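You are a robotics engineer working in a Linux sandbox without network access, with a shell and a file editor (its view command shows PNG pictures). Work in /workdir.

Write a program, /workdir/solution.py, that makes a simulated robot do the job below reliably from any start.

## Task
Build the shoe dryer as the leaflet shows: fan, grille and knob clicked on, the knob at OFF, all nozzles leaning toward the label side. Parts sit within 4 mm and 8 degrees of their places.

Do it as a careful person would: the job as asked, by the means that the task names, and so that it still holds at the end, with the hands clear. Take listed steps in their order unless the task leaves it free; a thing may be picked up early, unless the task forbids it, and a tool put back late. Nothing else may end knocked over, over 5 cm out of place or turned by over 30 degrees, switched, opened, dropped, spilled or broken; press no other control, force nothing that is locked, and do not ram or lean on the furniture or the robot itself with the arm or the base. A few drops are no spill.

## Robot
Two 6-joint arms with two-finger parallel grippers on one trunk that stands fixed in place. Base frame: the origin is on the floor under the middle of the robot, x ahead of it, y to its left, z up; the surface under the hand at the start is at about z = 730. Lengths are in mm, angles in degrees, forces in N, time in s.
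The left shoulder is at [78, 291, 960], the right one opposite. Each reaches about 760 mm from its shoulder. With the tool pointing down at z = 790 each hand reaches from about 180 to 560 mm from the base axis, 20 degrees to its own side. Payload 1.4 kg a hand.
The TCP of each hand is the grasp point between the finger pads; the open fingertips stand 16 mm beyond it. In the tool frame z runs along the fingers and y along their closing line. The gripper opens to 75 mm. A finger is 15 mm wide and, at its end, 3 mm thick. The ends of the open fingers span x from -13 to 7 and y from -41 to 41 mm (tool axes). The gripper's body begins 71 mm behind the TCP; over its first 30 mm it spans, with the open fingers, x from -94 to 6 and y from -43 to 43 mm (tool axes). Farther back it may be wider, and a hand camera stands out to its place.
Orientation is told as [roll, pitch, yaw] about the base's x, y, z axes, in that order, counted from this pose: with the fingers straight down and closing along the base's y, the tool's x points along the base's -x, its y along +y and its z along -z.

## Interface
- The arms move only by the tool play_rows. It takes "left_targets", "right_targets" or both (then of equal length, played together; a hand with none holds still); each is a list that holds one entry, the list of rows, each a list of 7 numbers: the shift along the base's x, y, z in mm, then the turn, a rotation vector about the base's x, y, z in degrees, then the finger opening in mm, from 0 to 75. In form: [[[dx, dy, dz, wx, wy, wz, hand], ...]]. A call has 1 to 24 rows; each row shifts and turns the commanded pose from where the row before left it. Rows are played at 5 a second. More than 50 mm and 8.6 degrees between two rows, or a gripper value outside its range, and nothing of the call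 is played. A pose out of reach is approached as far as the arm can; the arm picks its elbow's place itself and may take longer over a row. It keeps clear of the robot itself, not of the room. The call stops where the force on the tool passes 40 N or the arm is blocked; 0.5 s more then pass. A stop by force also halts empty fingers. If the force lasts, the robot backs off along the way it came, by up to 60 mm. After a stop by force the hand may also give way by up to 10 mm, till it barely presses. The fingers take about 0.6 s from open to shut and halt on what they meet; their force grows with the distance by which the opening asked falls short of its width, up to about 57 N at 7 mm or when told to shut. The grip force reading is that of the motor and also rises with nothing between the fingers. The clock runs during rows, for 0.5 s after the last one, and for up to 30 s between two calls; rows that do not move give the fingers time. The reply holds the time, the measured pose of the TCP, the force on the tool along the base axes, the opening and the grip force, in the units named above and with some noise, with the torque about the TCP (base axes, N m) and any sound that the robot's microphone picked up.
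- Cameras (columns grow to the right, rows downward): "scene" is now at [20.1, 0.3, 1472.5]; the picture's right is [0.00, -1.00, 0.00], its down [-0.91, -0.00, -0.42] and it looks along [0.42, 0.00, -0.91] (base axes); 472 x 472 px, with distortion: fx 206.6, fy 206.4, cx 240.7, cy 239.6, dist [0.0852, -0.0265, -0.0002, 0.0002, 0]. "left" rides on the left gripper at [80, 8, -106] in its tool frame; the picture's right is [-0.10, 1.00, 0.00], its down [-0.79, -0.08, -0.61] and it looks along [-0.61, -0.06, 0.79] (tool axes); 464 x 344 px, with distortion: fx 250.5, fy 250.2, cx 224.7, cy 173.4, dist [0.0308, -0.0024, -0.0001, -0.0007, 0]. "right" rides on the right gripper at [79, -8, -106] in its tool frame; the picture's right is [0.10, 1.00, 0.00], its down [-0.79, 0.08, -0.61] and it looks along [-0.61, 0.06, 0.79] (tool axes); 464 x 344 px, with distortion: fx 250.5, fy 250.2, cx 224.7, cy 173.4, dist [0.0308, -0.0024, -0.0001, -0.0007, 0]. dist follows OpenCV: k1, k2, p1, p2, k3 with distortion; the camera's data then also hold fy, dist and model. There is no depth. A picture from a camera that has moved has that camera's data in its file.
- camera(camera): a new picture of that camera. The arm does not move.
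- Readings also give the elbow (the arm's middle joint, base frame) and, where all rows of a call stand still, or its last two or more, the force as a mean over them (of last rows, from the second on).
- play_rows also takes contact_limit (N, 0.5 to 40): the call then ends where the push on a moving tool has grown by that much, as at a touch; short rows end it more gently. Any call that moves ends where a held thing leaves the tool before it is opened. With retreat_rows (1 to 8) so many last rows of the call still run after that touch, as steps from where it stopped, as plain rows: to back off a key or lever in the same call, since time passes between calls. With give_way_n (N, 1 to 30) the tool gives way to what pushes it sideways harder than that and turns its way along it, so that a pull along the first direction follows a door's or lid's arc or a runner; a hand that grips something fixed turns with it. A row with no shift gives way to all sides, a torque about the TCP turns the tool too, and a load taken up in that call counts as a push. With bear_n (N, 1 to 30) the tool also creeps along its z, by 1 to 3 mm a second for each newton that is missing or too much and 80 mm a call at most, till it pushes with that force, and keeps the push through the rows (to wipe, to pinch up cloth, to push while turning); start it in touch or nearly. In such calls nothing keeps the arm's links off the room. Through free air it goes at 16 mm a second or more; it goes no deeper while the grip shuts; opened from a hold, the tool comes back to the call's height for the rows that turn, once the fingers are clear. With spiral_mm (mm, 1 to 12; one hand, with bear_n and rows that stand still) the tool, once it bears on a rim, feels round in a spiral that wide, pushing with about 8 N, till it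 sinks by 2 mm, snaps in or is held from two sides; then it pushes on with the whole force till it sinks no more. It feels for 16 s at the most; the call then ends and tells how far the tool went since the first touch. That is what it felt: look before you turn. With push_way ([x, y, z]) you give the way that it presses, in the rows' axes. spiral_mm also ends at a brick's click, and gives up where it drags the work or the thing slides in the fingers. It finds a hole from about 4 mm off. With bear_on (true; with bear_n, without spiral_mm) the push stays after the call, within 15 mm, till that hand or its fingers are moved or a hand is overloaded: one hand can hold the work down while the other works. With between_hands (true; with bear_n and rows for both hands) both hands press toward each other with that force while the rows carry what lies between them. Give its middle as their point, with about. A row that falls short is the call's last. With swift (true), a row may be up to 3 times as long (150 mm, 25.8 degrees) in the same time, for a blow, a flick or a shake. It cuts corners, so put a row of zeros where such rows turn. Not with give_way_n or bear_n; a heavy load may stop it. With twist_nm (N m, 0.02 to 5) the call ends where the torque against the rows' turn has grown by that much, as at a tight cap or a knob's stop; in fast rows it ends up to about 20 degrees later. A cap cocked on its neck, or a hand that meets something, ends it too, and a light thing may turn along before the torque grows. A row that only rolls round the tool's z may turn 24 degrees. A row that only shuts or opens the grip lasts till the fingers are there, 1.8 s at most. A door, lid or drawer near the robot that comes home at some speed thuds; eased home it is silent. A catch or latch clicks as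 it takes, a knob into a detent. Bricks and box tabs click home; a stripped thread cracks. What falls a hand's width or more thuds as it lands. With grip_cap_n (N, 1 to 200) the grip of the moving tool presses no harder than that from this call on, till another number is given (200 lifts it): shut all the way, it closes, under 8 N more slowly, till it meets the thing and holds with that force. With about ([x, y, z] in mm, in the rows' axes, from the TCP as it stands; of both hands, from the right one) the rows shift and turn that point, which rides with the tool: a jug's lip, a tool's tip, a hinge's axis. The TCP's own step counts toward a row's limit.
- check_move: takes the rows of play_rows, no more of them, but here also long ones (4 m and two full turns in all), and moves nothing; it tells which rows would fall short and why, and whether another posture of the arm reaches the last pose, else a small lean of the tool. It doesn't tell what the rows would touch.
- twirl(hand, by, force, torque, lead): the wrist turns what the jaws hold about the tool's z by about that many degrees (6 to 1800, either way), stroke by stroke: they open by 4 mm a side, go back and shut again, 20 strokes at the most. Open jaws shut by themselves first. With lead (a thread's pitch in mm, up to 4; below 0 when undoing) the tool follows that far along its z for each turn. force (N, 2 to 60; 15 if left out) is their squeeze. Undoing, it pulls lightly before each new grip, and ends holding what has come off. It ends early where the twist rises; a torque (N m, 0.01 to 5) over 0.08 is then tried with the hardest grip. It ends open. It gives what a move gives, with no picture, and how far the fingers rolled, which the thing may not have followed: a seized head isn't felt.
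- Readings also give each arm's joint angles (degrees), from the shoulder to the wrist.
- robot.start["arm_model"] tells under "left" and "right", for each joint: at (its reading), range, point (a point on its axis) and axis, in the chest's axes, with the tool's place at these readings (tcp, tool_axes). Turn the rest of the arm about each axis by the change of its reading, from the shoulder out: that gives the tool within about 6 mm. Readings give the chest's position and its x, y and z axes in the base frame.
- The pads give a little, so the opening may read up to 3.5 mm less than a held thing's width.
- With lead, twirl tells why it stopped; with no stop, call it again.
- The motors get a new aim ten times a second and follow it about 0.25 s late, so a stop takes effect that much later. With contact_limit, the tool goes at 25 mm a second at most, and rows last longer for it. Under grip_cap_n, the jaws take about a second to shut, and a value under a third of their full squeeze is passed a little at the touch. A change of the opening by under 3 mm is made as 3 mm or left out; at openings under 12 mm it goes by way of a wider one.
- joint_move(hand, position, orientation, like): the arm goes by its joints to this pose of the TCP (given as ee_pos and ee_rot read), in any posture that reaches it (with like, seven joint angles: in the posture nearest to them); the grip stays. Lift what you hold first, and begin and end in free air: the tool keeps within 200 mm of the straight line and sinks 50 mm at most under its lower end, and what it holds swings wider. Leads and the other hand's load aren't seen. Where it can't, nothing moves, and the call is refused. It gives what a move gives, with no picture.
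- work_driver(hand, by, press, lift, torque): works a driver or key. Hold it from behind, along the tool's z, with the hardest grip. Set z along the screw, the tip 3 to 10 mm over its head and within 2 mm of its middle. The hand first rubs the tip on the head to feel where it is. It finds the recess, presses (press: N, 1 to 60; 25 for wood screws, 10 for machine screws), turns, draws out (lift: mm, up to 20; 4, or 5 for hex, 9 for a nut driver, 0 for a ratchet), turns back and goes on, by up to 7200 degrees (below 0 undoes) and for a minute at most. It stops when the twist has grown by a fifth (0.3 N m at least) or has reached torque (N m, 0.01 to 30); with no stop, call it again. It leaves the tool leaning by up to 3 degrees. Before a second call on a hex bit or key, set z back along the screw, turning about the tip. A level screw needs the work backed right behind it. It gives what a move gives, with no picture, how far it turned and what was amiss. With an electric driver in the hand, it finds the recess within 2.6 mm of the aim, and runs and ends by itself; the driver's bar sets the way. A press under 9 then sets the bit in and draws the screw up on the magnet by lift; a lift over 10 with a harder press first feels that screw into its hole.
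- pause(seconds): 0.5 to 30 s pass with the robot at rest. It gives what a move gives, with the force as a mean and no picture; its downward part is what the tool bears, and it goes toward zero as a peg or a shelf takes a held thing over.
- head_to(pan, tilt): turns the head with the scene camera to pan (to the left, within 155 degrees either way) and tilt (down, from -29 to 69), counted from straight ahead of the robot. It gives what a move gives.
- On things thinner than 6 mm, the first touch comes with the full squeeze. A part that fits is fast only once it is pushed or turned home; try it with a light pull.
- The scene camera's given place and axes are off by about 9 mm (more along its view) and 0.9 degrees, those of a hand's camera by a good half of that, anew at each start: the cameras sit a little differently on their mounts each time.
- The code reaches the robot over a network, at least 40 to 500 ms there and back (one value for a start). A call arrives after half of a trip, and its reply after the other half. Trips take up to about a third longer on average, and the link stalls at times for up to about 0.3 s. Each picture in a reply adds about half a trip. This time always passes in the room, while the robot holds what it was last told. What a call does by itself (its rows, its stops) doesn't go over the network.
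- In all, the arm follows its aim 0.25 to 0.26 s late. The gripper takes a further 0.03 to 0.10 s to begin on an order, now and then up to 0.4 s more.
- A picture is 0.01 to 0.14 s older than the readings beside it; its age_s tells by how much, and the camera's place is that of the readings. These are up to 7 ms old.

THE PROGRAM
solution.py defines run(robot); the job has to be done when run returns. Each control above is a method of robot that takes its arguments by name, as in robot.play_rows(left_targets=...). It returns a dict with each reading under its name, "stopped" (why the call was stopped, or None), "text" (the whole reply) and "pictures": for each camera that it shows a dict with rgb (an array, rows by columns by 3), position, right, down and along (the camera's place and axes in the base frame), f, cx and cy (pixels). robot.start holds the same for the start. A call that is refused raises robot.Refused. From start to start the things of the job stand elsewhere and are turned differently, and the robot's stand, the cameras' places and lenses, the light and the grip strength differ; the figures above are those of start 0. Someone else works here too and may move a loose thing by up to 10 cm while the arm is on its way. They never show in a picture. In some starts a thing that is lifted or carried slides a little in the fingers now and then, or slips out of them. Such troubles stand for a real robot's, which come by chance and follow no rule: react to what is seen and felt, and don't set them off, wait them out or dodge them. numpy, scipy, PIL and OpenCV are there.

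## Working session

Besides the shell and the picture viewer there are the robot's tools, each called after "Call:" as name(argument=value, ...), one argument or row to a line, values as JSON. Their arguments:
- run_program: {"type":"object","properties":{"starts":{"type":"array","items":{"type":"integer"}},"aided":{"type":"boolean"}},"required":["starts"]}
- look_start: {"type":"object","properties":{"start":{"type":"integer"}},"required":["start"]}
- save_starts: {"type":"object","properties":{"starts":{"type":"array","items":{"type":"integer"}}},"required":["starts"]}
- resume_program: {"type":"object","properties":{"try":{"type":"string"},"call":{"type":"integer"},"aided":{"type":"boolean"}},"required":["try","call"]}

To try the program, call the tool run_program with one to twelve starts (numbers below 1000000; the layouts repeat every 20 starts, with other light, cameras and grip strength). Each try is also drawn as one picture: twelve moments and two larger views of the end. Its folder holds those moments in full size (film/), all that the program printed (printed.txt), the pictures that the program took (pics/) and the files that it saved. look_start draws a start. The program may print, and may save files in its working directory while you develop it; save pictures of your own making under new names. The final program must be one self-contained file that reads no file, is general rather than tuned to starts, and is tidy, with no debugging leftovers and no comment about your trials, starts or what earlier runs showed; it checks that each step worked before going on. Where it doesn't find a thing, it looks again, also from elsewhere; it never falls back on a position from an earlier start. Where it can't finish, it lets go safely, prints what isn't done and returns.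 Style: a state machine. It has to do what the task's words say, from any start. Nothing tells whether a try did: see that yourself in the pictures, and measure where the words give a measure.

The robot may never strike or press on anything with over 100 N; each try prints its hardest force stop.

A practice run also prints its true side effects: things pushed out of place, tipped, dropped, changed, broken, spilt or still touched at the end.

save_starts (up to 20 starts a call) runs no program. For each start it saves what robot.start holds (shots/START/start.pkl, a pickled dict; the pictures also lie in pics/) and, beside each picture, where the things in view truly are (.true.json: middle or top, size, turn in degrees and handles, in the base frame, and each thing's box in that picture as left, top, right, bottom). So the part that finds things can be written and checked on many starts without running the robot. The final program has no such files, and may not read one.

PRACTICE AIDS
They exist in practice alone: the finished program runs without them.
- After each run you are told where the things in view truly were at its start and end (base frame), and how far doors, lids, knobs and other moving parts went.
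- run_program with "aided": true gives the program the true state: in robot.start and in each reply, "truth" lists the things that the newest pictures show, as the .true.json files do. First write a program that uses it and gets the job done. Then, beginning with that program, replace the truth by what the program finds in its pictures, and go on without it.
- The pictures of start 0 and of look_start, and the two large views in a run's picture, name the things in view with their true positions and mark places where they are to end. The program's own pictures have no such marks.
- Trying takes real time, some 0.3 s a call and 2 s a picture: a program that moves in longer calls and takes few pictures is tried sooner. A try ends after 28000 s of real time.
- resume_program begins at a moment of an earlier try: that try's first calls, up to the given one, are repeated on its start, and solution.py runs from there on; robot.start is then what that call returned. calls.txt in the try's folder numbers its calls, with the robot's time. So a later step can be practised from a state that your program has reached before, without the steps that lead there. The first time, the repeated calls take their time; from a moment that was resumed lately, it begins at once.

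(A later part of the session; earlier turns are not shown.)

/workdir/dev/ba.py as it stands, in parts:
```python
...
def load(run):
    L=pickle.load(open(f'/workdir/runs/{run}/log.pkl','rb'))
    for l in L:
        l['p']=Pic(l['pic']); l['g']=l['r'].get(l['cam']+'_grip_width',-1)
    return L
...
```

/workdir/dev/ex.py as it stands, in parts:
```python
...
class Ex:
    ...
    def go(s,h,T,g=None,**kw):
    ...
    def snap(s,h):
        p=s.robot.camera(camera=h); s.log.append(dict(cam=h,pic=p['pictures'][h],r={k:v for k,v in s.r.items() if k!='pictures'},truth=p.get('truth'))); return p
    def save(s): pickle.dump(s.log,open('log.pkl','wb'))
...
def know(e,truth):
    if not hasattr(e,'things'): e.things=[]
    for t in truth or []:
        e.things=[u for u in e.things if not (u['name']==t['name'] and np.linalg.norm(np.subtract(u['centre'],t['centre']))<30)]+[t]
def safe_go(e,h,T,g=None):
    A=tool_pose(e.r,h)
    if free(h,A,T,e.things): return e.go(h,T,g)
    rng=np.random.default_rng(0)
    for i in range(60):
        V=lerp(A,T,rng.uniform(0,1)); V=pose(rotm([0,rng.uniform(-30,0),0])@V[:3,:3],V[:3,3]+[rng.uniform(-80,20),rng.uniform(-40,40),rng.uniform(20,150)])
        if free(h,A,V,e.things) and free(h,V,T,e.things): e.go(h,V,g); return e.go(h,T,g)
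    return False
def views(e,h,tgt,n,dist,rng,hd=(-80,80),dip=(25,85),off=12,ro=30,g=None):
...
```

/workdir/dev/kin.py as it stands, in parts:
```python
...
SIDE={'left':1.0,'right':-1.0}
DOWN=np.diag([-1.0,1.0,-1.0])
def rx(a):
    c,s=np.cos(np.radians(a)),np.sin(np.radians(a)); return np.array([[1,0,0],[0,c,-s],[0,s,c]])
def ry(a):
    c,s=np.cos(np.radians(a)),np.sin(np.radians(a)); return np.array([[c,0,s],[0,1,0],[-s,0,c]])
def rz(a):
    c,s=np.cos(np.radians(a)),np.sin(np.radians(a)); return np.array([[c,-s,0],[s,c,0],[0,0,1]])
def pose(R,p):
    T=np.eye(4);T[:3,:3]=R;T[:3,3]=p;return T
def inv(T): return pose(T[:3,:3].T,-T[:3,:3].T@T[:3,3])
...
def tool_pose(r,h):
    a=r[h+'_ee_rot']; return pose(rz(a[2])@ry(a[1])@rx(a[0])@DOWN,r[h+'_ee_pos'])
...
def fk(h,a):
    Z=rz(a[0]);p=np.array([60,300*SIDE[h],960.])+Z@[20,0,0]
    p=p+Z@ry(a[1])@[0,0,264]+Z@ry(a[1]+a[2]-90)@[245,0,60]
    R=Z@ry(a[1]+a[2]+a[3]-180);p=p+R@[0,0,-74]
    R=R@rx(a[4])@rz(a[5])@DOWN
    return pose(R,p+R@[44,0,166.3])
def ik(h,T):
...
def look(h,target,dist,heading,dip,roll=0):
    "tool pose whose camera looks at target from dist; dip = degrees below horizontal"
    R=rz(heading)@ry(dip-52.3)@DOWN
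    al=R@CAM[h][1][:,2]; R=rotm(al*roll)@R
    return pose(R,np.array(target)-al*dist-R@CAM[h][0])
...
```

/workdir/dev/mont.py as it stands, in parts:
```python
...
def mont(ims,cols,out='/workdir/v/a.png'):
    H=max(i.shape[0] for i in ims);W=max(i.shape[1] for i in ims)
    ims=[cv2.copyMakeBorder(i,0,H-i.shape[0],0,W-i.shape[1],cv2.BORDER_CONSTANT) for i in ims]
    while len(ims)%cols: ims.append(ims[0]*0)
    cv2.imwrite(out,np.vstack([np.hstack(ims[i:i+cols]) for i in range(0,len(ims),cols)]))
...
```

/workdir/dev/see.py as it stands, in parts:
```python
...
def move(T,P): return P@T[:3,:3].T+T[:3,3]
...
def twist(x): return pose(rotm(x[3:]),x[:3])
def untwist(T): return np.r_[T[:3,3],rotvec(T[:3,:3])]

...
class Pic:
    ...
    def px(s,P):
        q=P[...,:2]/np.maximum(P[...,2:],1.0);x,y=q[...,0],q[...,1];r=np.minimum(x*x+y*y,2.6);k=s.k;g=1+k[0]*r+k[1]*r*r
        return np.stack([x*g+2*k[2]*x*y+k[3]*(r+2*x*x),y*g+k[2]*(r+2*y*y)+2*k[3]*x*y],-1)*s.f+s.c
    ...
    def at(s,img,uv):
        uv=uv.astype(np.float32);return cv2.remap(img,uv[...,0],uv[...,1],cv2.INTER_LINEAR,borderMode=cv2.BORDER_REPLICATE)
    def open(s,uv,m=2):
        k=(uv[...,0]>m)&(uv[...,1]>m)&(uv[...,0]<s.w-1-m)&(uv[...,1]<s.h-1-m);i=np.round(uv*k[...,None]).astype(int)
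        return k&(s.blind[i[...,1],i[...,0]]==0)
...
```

View /workdir/v/a.png

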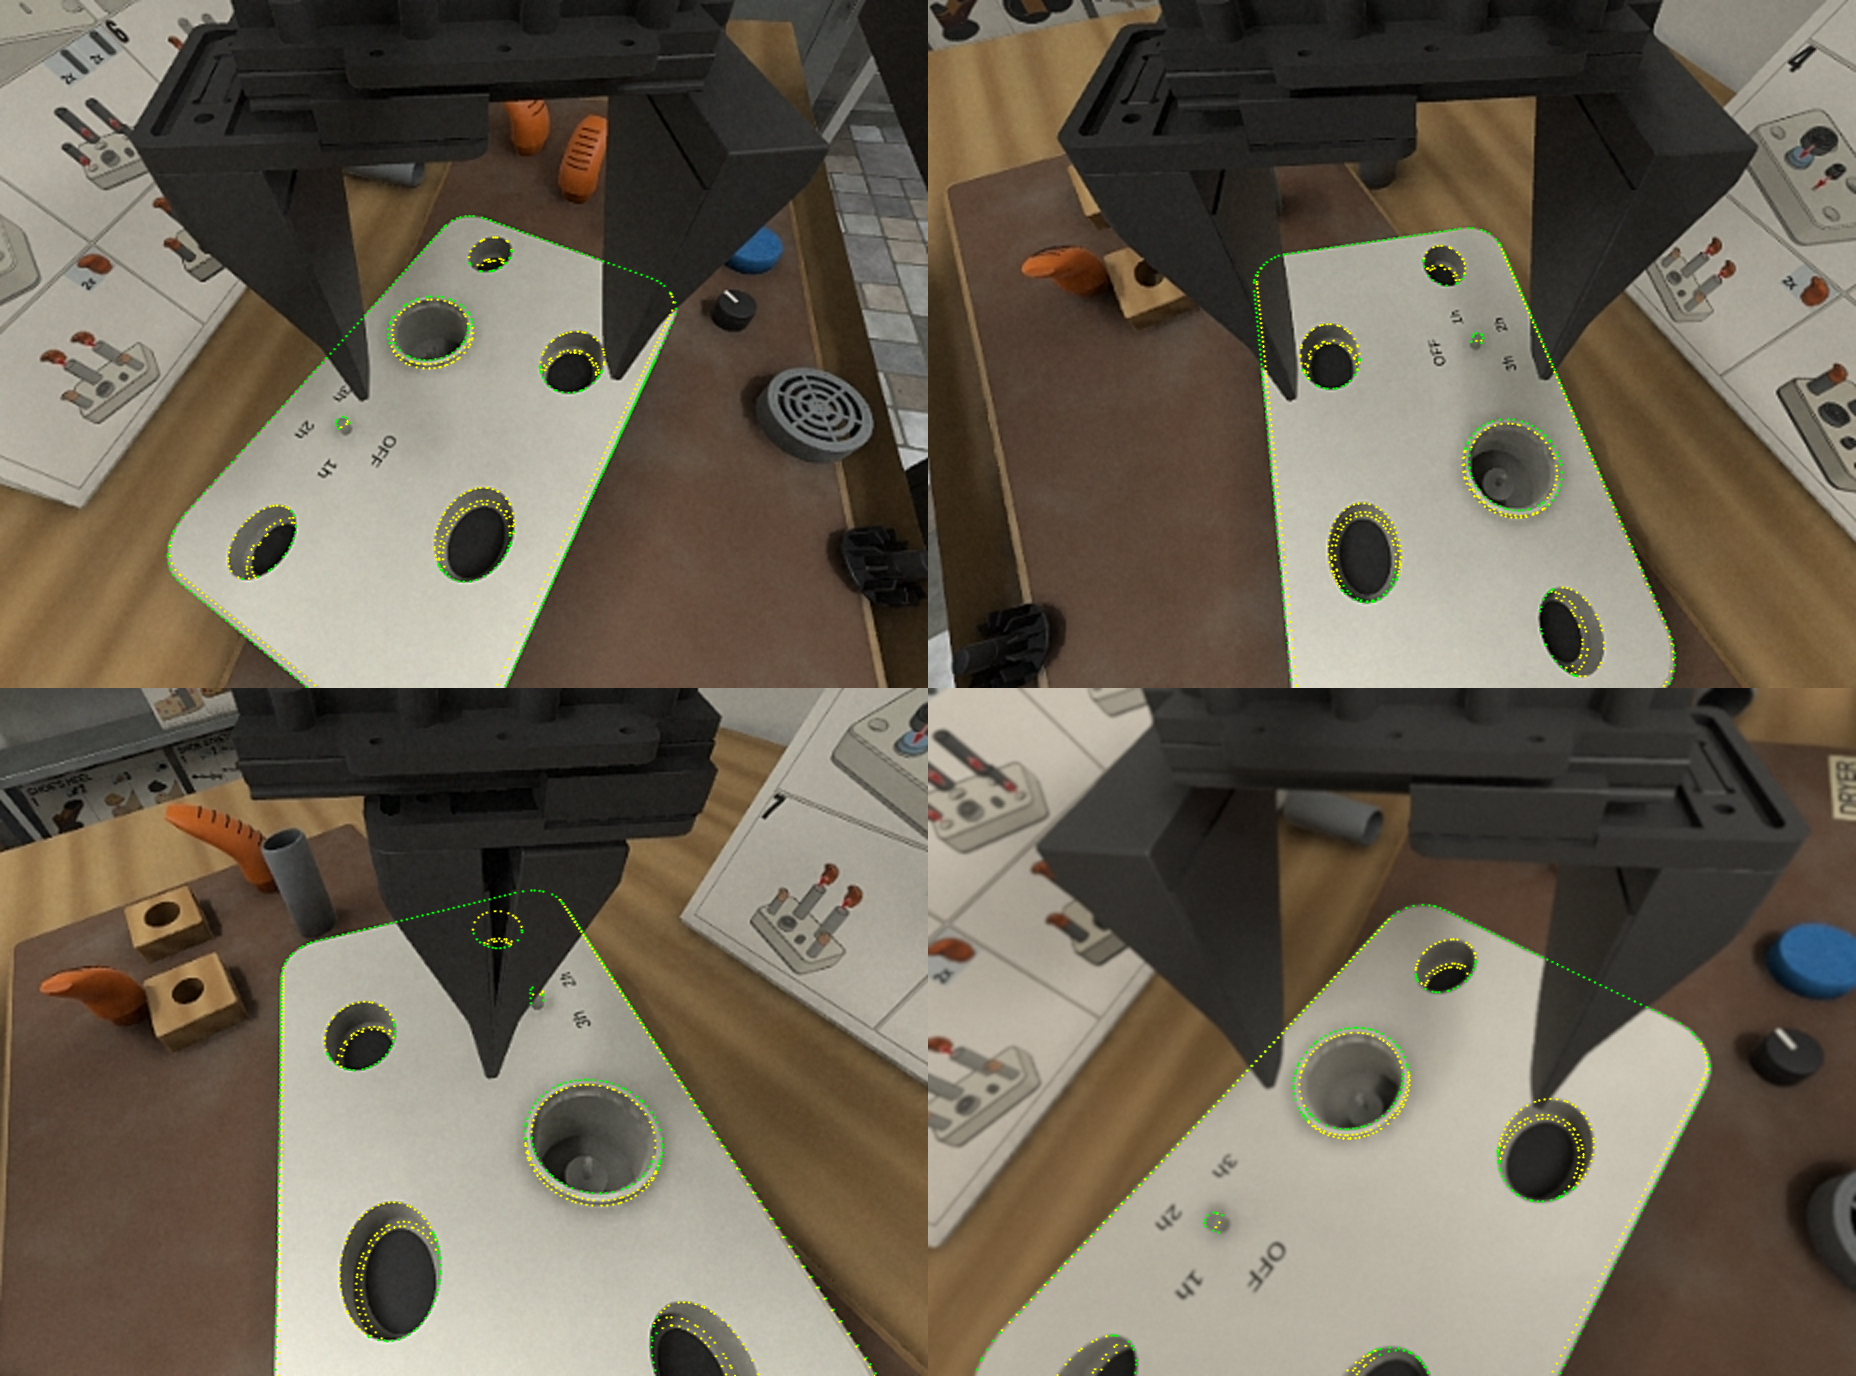

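```bash
cd /workdir/dev
cat > t4.py <<'E'
from ba import *
from scipy.optimize import least_squares
par,P=pickle.load(open('base2.pkl','rb'));L=load('006_start2')
def frames(h,a):
    Z=rz(a[0]);p0=np.array([60,300*SIDE[h],960.]);p1=p0+Z@[20,0,0];p2=p1+Z@ry(a[1])@[0,0,264];p3=p2+Z@ry(a[1]+a[2]-90)@[245,0,60]
    R3=Z@ry(a[1]+a[2]+a[3]-180);p4=p3+R3@[0,0,-74];R4=R3@rx(a[4]);R=R4@rz(a[5])@DOWN
    return [p0,p1,p2,p3,p4,p4],[np.array([0,0,1.]),Z[:,1],Z[:,1],Z[:,1],R3[:,0],R4[:,2]],R
def grav(h,a):
    p,ax,R=frames(h,a);ms=[(1,1.3,(p[1]+p[2])/2),(2,1.0,(p[2]+p[3])/2),(3,.45,(p[3]+p[4])/2),(4,.4,p[4]+R@[0,0,10]),(5,.7,p[4]+R@[10,0,80])]
    return np.array([sum(m*9.81e-3*np.cross(c-p[j],[0,0,-1])@ax[j] for k,m,c in ms if k>=j) for j in range(6)])
if __name__=='__main__':
  for h in ('left','right'):
    I=[i for i in P if L[i]['cam']==h];Q=[ik(h,tool_pose(L[i]['r'],h)) for i in I];G=np.array([grav(h,q) for q in Q])
    mount=inv(fk(h,Q[0]))@L[I[0]]['p'].told;print(h,len(I),mount[:3].round(4).tolist())
    def res(x,use):
        B=pose(rz(73),[449,84,741.5])@twist(x[12:18]);r=[]
        for i,q,g in zip(I,Q,G):
            T=fk(h,q+x[:6]+use[0]*x[18:24]*g+use[1]*x[24:30]*np.tanh(g/.05))@mount@twist(x[6:12]);r.append(untwist(inv(T)@B@inv(P[i]))/[1,1,1,.25,.25,.25])
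        return np.r_[np.ravel(r),x/np.r_[[3]*6,5,5,5,.6,.6,.6,.3,.3,.7,.01,.01,.3,[2]*12]]
    for use in ((0,0),(1,0),(1,1)):
        s=least_squares(res,np.zeros(30),args=(use,),loss='soft_l1');x=s.x;r=s.fun[:-30].reshape(-1,6)*[1,1,1,.25,.25,.25]
        print(use,'rms',r.std(0),'\n  off',x[:6],'mount',x[6:12],'base',x[12:18],'\n  sag',x[18:24],'lash',x[24:30])
    B=pose(rz(73),[449,84,741.5])@twist(x[12:18])
    if h=='left':
      for i,q,g in list(zip(I,Q,G))[:30]:
        print(i,q.round(0),g[1:],ik(h,B@inv(P[i])@inv(mount@twist(x[6:12])))-q)
E
python3 t4.py
```

```text
left 30 [[-0.0987, -0.7861, -0.6102, 79.6928], [0.9951, -0.0779, -0.0606, 8.2442], [0.0001, -0.6132, 0.79, -104.9072]]
(0, 0) rms [0.56 0.88 0.88 0.15 0.15 0.19] 
  off [ 0.21 -0.76  1.5  -1.68 -0.22  3.37] mount [  3.26   0.15 -14.46  -0.28   0.02  -0.22] base [-0.03 -2.26  0.1   0.    0.   -0.47] 
  sag [0. 0. 0. 0. 0. 0.] lash [0. 0. 0. 0. 0. 0.]
(1, 0) rms [0.72 0.77 0.59 0.11 0.16 0.19] 
  off [ 0.18 -1.81  1.56 -1.55 -0.21  3.37] mount [  3.32  -0.37 -14.13  -0.27   0.03  -0.22] base [-0.03 -1.31  0.81  0.    0.   -0.49] 
  sag [0.   0.09 0.   0.43 0.37 1.87] lash [0. 0. 0. 0. 0. 0.]
(1, 1) rms [0.67 0.77 0.58 0.11 0.15 0.19] 
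  off [ 0.18 -1.29  1.15 -1.52 -0.22  3.38] mount [  3.33  -0.52 -14.02  -0.29   0.03  -0.22] base [-0.03 -1.11  0.73  0.    0.   -0.5 ] 
  sag [ 0.    0.09 -0.01  0.43  0.19  0.01] lash [ 0.   -0.55  0.49  0.02  0.04  0.4 ]
1 [-20.  25.  82.  70. -15.  29.] [ 8.63  5.07  0.    0.19 -0.02] [ 0.28 -1.33  1.8  -1.71 -0.02  3.37]
2 [-40.  33.  80.  65.  24.  88.] [ 9.56  5.06  0.05 -0.18 -0.  ] [ 0.21 -1.29  2.07 -1.95 -0.4   3.51]
3 [-35.  20.  82.  66.   7.  83.] [ 8.2   5.41  0.34 -0.01 -0.01] [-0.06 -1.04  1.41 -1.01 -0.29  3.32]
4 [-31.  37.  68.  75.   4. -44.] [10.    5.01 -0.07 -0.09  0.  ] [ 0.04 -0.87  1.49 -1.38 -0.14  3.59]
5 [-22.  30.  97.  37. -12.  49.] [ 9.18  5.01  0.36  0.16 -0.02] [ 0.14 -1.04  1.65 -1.5  -0.13  3.23]
6 [-26.  53.  49.  81.   2.  62.] [11.56  4.97 -0.1   0.04  0.  ] [ 0.34 -1.15  2.08 -1.85 -0.25  3.52]
7 [-39.  56.  50.  84.  19. -47.] [11.65  4.77 -0.3  -0.23  0.01] [ 0.18 -0.94  2.15 -2.09 -0.2   3.7 ]
8 [-34.  41.  74.  63.  13. -57.] [10.41  5.01  0.02 -0.18  0.01] [ 0.24 -0.65  1.14 -1.14 -0.26  3.52]
9 [-19.  25.  81.  71. -19.  32.] [ 8.61  5.11  0.04  0.23 -0.02] [ 0.15 -1.21  1.79 -1.59 -0.18  3.15]
10 [-29.  27.  78.  69.  -8. 105.] [ 8.98  5.25  0.18  0.15 -0.  ] [ 0.23 -1.19  1.84 -1.55 -0.18  3.52]
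11 [-14.  27.  82.  63. -19. -10.] [ 8.93  5.19  0.14  0.18 -0.02] [ 0.22 -1.08  1.29 -1.18 -0.28  3.1 ]
13 [ -9.   6. 107.  50. -25.  -7.] [ 6.22  5.37  0.36  0.23 -0.03] [ 0.48 -1.15  1.   -0.79 -0.3   3.02]
14 [-20.  24.  87.  62.  -9. -35.] [ 8.57  5.16  0.13  0.05 -0.  ] [ 0.41 -1.3   1.63 -1.57 -0.28  3.42]
15 [-24.  36.  69.  74.  -7.  85.] [ 9.94  5.08  0.01  0.14 -0.  ] [ 0.25 -1.01  1.54 -1.34 -0.06  3.53]
16 [-22.  27.  97.  39. -14. -13.] [ 8.96  5.16  0.4   0.12 -0.01] [ 0.1  -1.05  1.36 -1.18 -0.19  3.15]
17 [-46.   2. 123.  30.  29.  40.] [ 5.61  5.31  0.59 -0.22  0.  ] [-0.01 -1.13  1.36 -1.07 -0.13  3.49]
18 [-43.   1. 111.  46.  17.   6.] [ 5.62  5.54  0.52 -0.15  0.02] [-0.34 -1.52  1.79 -1.4  -0.02  3.57]
19 [-37.  19. 108.  31.  12.   1.] [ 7.91  5.2   0.53 -0.11  0.01] [-0.06 -1.1   1.37 -1.14 -0.27  3.3 ]
20 [-31.  23.  88.  56.   2.  72.] [ 8.58  5.34  0.31  0.05 -0.01] [ 0.03 -1.27  1.79 -1.49 -0.18  3.25]
22 [-39.  16. 119.  26.  18.  39.] [ 7.11  4.79  0.45 -0.14  0.  ] [ 0.26 -0.98  1.45 -1.36 -0.27  3.26]
23 [-48.   5. 115.  36.  30.  12.] [ 6.14  5.39  0.53 -0.26  0.02] [-0.26 -1.11  1.58 -1.26  0.01  3.66]
24 [-49.  33.  87.  59.  38.  93.] [ 9.39  4.88  0.02 -0.31 -0.  ] [ 0.16 -1.11  1.97 -1.77 -0.38  3.55]
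26 [-29.  29.  75.  74.  -7.  77.] [ 9.13  5.11  0.04  0.14 -0.  ] [ 0.26 -1.05  1.61 -1.42 -0.07  3.52]
27 [-28.  53.  52.  82.   4.  88.] [11.51  4.88 -0.19  0.03  0.01] [ 0.15 -1.21  2.33 -2.23 -0.33  3.42]
29 [-42.  23. 105.  32.  29.  28.] [ 8.33  5.07  0.44 -0.24  0.02] [ 0.18 -0.93  1.48 -1.33 -0.23  3.4 ]
30 [-24.  23. 107.  29. -15. -27.] [ 8.27  5.1   0.52  0.11 -0.  ] [ 0.03 -1.17  1.29 -1.08 -0.01  3.27]
31 [-33.  14. 121.  11.  11.   3.] [ 7.12  5.13  0.8  -0.09  0.01] [ 0.35 -1.12  1.21 -0.83 -0.4   3.21]
32 [-34.  49.  55.  77.  13. -38.] [11.25  4.97 -0.1  -0.17  0.01] [ 0.24 -1.1   2.05 -1.85 -0.25  3.73]
33 [-46.  25.  94.  54.  34.  79.] [ 8.5   5.05  0.16 -0.27 -0.  ] [ 0.21 -1.14  1.77 -1.46 -0.34  3.59]
34 [-38.  32.  84.  53.  21.   2.] [ 9.59  5.15  0.21 -0.2   0.02] [-0.01 -1.02  1.8  -1.63 -0.19  3.47]
right 12 [[0.0965, -0.787, -0.6093, 77.9815], [0.9953, 0.0761, 0.0593, -6.5035], [-0.0003, -0.6122, 0.7907, -105.9359]]
(0, 0) rms [0.98 1.23 0.96 0.09 0.14 0.1 ] 
  off [-0.22  0.93 -1.06  2.64 -1.5   0.26] mount [-2.5   1.51 -2.89 -0.54  0.24  0.27] base [-0.23  0.15 -0.19 -0.   -0.   -1.01] 
  sag [0. 0. 0. 0. 0. 0.] lash [0. 0. 0. 0. 0. 0.]
(1, 0) rms [0.92 1.18 0.7  0.12 0.15 0.09] 
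  off [-0.23  1.25 -0.22  2.59 -1.49  0.27] mount [-2.56  0.75 -2.7  -0.54  0.23  0.26] base [-0.2   0.14 -0.17 -0.   -0.   -1.01] 
  sag [-0.   -0.03 -0.2   0.61 -0.24  0.21] lash [0. 0. 0. 0. 0. 0.]
(1, 1) rms [0.93 1.19 0.71 0.12 0.15 0.09] 
  off [-0.23  0.88 -0.08  2.67 -1.49  0.24] mount [-2.58  0.67 -2.57 -0.57  0.23  0.27] base [-0.2   0.14 -0.18 -0.   -0.   -1.01] 
  sag [ 0.   -0.03 -0.23  0.64 -0.31 -0.  ] lash [ 0.    0.38 -0.03 -0.05  0.03  0.19]
```

```bash
cd /workdir
cat > solution.py <<'E'
import sys
sys.path.insert(0,'/workdir/dev')
from ex import *
def run(robot):
    e=Ex(robot); know(e,robot.start['truth']); rng=np.random.default_rng(1)
    e.go('right',pose(rz(0)@ry(-20)@DOWN,[280,-450,1050]))
    e.go('left',pose(rz(0)@ry(-20)@DOWN,[280,450,1050]))
    know(e,e.snap('scene')['truth'])
    views(e,'right',[449,84,800],5,(230,350),rng)
    safe_go(e,'right',pose(rz(0)@ry(-20)@DOWN,[280,-450,1050]))
    views(e,'left',[449,84,800],7,(230,350),rng)
    safe_go(e,'left',pose(rz(0)@ry(-20)@DOWN,[350,300,1000]))
    V=look('left',[420,-90,960],330,-80,15);V=pose(rz(-75)@ry(-15)@DOWN,[380,130,930])
    e.go('left',V)
    w=np.array([430,-150,1110.])
    for yaw,pt,g in [(0,0,75),(45,0,75),(90,0,75),(135,0,75),(135,0,0),(90,0,0),(45,0,0),(0,0,0),(-45,0,0),(-90,0,0),(-90,0,75),(-45,0,75)]:
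        R=rz(20)@ry(-12)@rz(yaw-20)@DOWN
        T=pose(R,w+R@[44,0,166.3])
        e.go('right',T,g);e.go('right',T,g);e.snap('left');e.snap('right')
    R=rz(70)@ry(-50)@DOWN
    for g in (75,0):
        e.go('right',pose(R,[400,-50,980]),g);e.go('right',pose(R,[400,-50,980]),g);e.snap('left');e.snap('right')
    e.go('left',pose(rz(-75)@ry(-45)@DOWN,[380,130,1000]));e.snap('left');e.snap('scene')
    e.save()
E
```

```text
(no output)
```

Call:
run_program(
  starts=[2],
  aided=true,
)

```text
start 2: the program ran to its end; ended at 99 s after 89 calls; force stops 0; side effects: none; picture: runs/007_start2/film.png
truly, at the start (base frame, mm): white dryer base middle [449.0, 84.0, 775.0], turned 73.0 degrees; blue air filter middle [265.0, -126.0, 747.0], turned 61.0 degrees; short air tube middle [447.0, 337.0, 777.0], turned -154.0 degrees; small orange nozzle middle [299.0, 313.0, 771.0], turned -18.0 degrees; short air tube middle [599.0, -188.0, 743.0], turned -99.0 degrees; small orange nozzle middle [405.0, -185.0, 771.0], turned -16.0 degrees; long air tube middle [562.0, 342.0, 795.0], turned -153.0 degrees; large orange nozzle middle [417.0, 432.0, 780.0], turned -105.0 degrees; long air tube middle [327.0, -444.0, 747.0], turned -2.0 degrees; large orange nozzle middle [479.0, -251.0, 780.0], turned 72.0 degrees; black fan rotor middle [211.0, 104.0, 752.0], turned -7.0 degrees; grey fan grille middle [239.0, 21.0, 749.0], turned 105.0 degrees; black timer knob middle [280.0, -57.0, 748.0], turned -140.0 degrees; brown work board middle [380.0, 70.0, 744.0], turned -90.0 degrees
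truly, at the end (base frame, mm): white dryer base middle [449.0, 84.0, 775.0], turned 73.0 degrees; blue air filter middle [265.0, -126.0, 747.0], turned 61.0 degrees; short air tube middle [447.0, 337.0, 777.0], turned -154.0 degrees; small orange nozzle middle [299.0, 313.0, 771.0], turned -18.0 degrees; short air tube middle [599.0, -188.0, 743.0], turned -99.0 degrees; small orange nozzle middle [405.0, -185.0, 771.0], turned -16.0 degrees; long air tube middle [562.0, 342.0, 795.0], turned -153.0 degrees; large orange nozzle middle [417.0, 432.0, 780.0], turned -105.0 degrees; long air tube middle [327.0, -444.0, 747.0], turned -2.0 degrees; large orange nozzle middle [479.0, -251.0, 780.0], turned 72.0 degrees; black fan rotor middle [211.0, 104.0, 752.0], turned -7.0 degrees; grey fan grille middle [239.0, 21.0, 749.0], turned 105.0 degrees; black timer knob middle [280.0, -57.0, 748.0], turned -140.0 degrees; brown work board middle [380.0, 70.0, 744.0], turned -90.0 degrees; dryer leaflet middle [761.0, -43.0, 863.0], turned -93.0 degrees
```

```bash
cd /workdir/dev; python3 - <<'E'
from ba import *
L=load('007_start2')
ims=[]
for i,l in enumerate(L):
    if i>12 and l['cam']=='left':
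        im=cv2.rotate((255*(l['p'].rgb[...,::-1]/255)**.6).astype(np.uint8),cv2.ROTATE_180);cv2.putText(im,str(i),(5,335),0,.7,(0,255,255));ims.append(im)
mont(ims,4)
E
```

```text
(no output)
```

View /workdir/v/a.png

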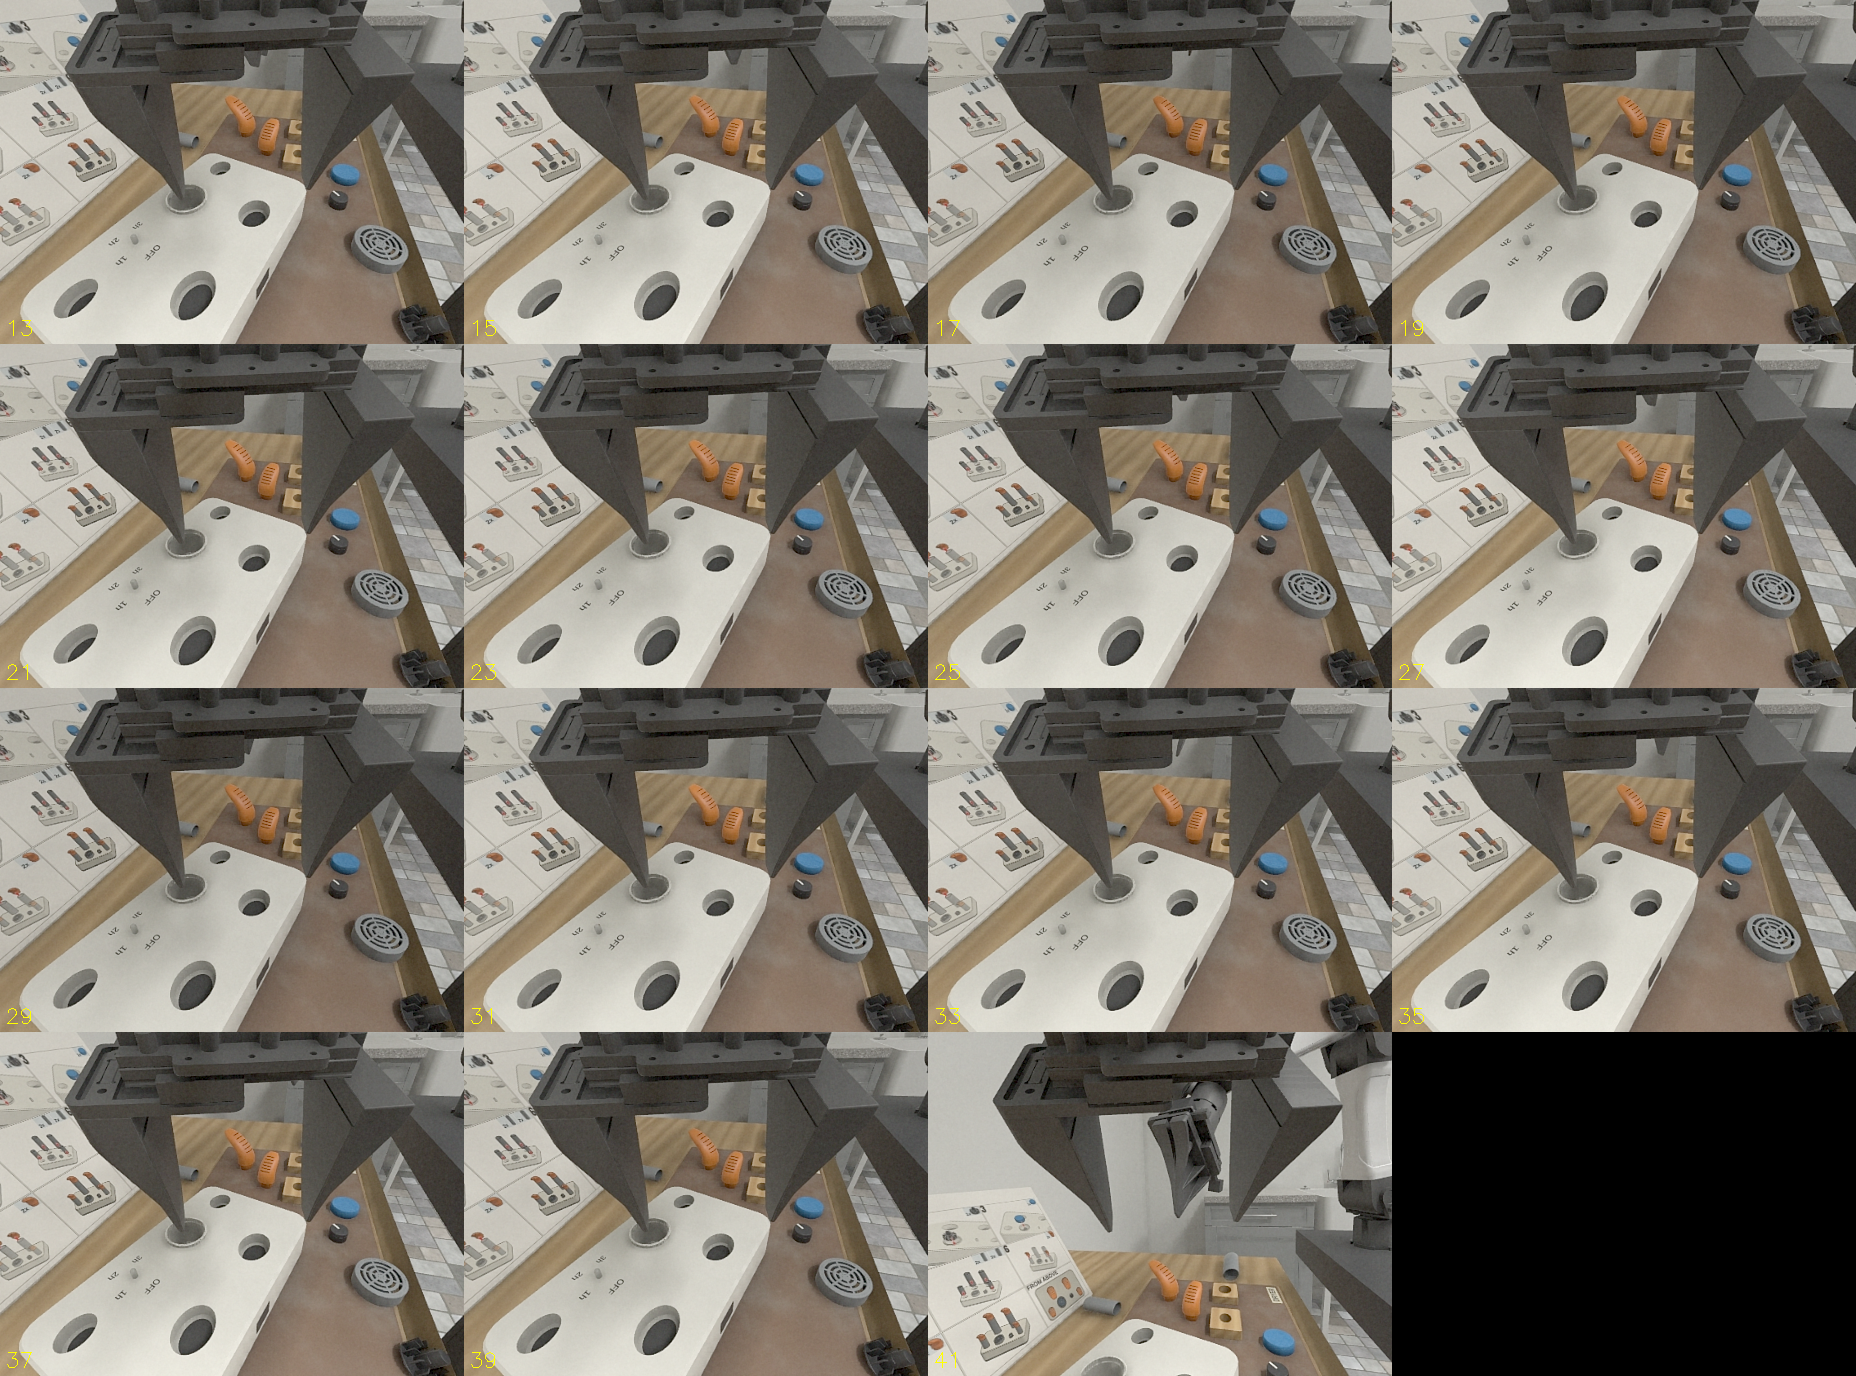

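```bash
cd /workdir; python3 - <<'E'
s=open('solution.py').read()
s=s.replace("V=pose(rz(-75)@ry(-15)@DOWN,[380,130,930])","V=pose(rz(-72)@ry(-62)@DOWN,[400,20,1075])").replace("e.snap('left');e.snap('right')","e.snap('left')")
s=s.replace("    e.go('left',V)\n","    e.go('left',pose(rz(-40)@ry(-50)@DOWN,[400,200,1075]));e.go('left',V)\n")
s=s.replace("e.go('left',pose(rz(-75)@ry(-45)@DOWN,[380,130,1000]));e.snap('left');","")
s=s.replace("R=rz(70)@ry(-50)@DOWN","R=rz(30)@ry(-60)@DOWN").replace("[400,-50,980]","[560,-130,980]")
open('solution.py','w').write(s)
E
grep -n "" runs/007_start2/calls.txt | sed -n '30,46p' | tr '\n' ' '
```

```text
30:30 43.7 s play_rows 31:31 46.2 s play_rows 32:32 47.2 s play_rows 33:33 47.5 s camera 34:34 47.9 s camera 35:35 49.9 s play_rows 36:36 50.9 s play_rows 37:37 51.1 s camera 38:38 51.5 s camera 39:39 53.9 s play_rows 40:40 54.9 s play_rows 41:41 55.1 s camera 42:42 55.5 s camera 43:43 57.5 s play_rows 44:44 58.5 s play_rows 45:45 58.8 s camera 46:46 59.1 s camera 
```

Call:
run_program(
  starts=[2],
  aided=true,
)

```text
start 2: the program ran to its end; ended at 92 s after 74 calls; force stops 0; side effects: none; picture: runs/008_start2/film.png
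truly, at the start (base frame, mm): white dryer base middle [449.0, 84.0, 775.0], turned 73.0 degrees; blue air filter middle [265.0, -126.0, 747.0], turned 61.0 degrees; short air tube middle [447.0, 337.0, 777.0], turned -154.0 degrees; small orange nozzle middle [299.0, 313.0, 771.0], turned -18.0 degrees; short air tube middle [599.0, -188.0, 743.0], turned -99.0 degrees; small orange nozzle middle [405.0, -185.0, 771.0], turned -16.0 degrees; long air tube middle [562.0, 342.0, 795.0], turned -153.0 degrees; large orange nozzle middle [417.0, 432.0, 780.0], turned -105.0 degrees; long air tube middle [327.0, -444.0, 747.0], turned -2.0 degrees; large orange nozzle middle [479.0, -251.0, 780.0], turned 72.0 degrees; black fan rotor middle [211.0, 104.0, 752.0], turned -7.0 degrees; grey fan grille middle [239.0, 21.0, 749.0], turned 105.0 degrees; black timer knob middle [280.0, -57.0, 748.0], turned -140.0 degrees; brown work board middle [380.0, 70.0, 744.0], turned -90.0 degrees
truly, at the end (base frame, mm): white dryer base middle [449.0, 84.0, 775.0], turned 73.0 degrees; blue air filter middle [265.0, -126.0, 747.0], turned 61.0 degrees; short air tube middle [447.0, 337.0, 777.0], turned -154.0 degrees; small orange nozzle middle [299.0, 313.0, 771.0], turned -18.0 degrees; short air tube middle [599.0, -188.0, 743.0], turned -99.0 degrees; small orange nozzle middle [405.0, -185.0, 771.0], turned -16.0 degrees; long air tube middle [562.0, 342.0, 795.0], turned -153.0 degrees; large orange nozzle middle [417.0, 432.0, 780.0], turned -105.0 degrees; long air tube middle [327.0, -444.0, 747.0], turned -2.0 degrees; large orange nozzle middle [479.0, -251.0, 780.0], turned 72.0 degrees; black fan rotor middle [211.0, 104.0, 752.0], turned -7.0 degrees; grey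 fan grille middle [239.0, 21.0, 749.0], turned 105.0 degrees; black timer knob middle [280.0, -57.0, 748.0], turned -140.0 degrees; dryer leaflet middle [761.0, -43.0, 863.0], turned -93.0 degrees; brown work board middle [380.0, 70.0, 744.0], turned -90.0 degrees
```

```bash
cd /workdir/dev; python3 - <<'E'
from ba import *
L=load('008_start2')
ims=[]
for i,l in enumerate(L):
    if i>12 and l['cam']=='left':
        im=cv2.rotate((255*(l['p'].rgb[...,::-1]/255)**.6).astype(np.uint8),cv2.ROTATE_180)[50:,80:400].copy();cv2.putText(im,str(i),(5,285),0,.7,(0,255,255));ims.append(im)
mont(ims,5)
E
```

```text
(no output)
```

View /workdir/v/a.png

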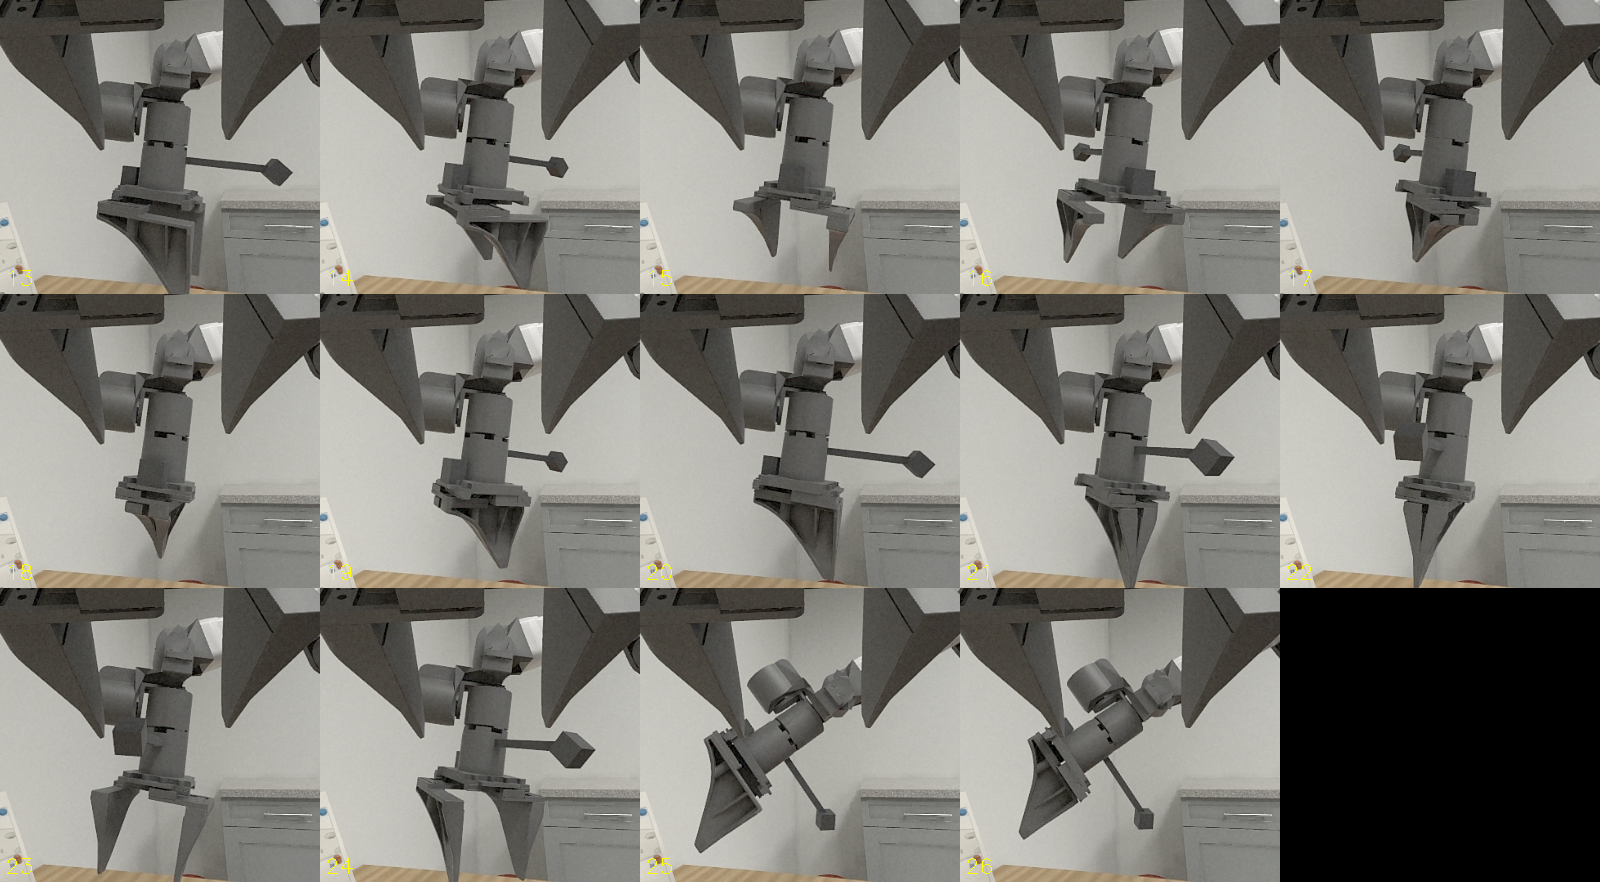

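```bash
cd /workdir/dev; cat > cal2.py <<'E'
from ba import *
OFF={'left':[0.21,-0.76,1.5,-1.68,-0.22,3.37],'right':[-0.22,0.93,-1.06,2.64,-1.5,0.26]}
MT={'left':[3.26,0.15,-14.46,-0.28,0.02,-0.22],'right':[-2.5,1.51,-2.89,-0.54,0.24,0.27]}
M0={'left':np.array([[-0.0987, -0.7861, -0.6102, 79.6928], [0.9951, -0.0779, -0.0606, 8.2442], [0.0001, -0.6132, 0.79, -104.9072],[0,0,0,1]]),'right':np.array([[0.0965, -0.787, -0.6093, 77.9815], [0.9953, 0.0761, 0.0593, -6.5035], [-0.0003, -0.6122, 0.7907, -105.9359],[0,0,0,1]])}
def tool(l,h): return fk(h,ik(h,tool_pose(l['r'],h))+OFF[h])
def mount(h): return M0[h]@twist(np.array(MT[h]))
def cam(l): return tool(l,l['cam'])@mount(l['cam'])
E
python3 - <<'E'
from cal2 import *
L=load('008_start2');ims=[]
print(mount('left')[:3,3],mount('right')[:3,3])
for i,pl in ((20,'xz'),(22,'yz'),(23,'yz')):
    l=L[i];p=l['p'];T=inv(cam(l))@tool(l,'right');print(inv(T)[:3,3])
    a,z=np.meshgrid(np.arange(-140,110,.4) if pl=='xz' else np.arange(-100,100,.4),np.arange(-300,40,.4))
    X=np.dstack([a,a*0,z]) if pl=='xz' else np.dstack([a*0+6,a,z])
    im=(255*(p.at(p.rgb,p.px(move(T,X)))[...,::-1]/255)**.6).astype(np.uint8).copy()
    for u in range(-140,110,20):
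        for v in range(-300,40,20): cv2.circle(im,(int((u-a[0,0])/.4),int((v+300)/.4)),4 if u%100==0 and v%100==0 else 1,(0,0,255) if u and v else (255,0,0),-1)
    ims.append(im)
mont(ims,3)
L=load('006_start2');ims=[]
for i in (35,37,40,93,95,98):
    l=L[i];print(l['cam'],l['g']);im=(255*(l['p'].rgb[...,::-1]/255)**.6).astype(np.uint8);ims.append(cv2.resize(im[110:,40:424],None,fx=1.6,fy=1.6,interpolation=cv2.INTER_CUBIC))
mont(ims,3,'/workdir/v/b.png')
E
```

```text
[  88.08   12.35 -116.42] [  78.31   -9.05 -109.14]
[  36.36  308.29 -108.18]
[ 263.43  -79.4  -108.95]
[ 262.61  -80.6  -109.71]
left 0.0
left 30.0
left 75.1
right 0.0
right 30.0
right 75.1
```

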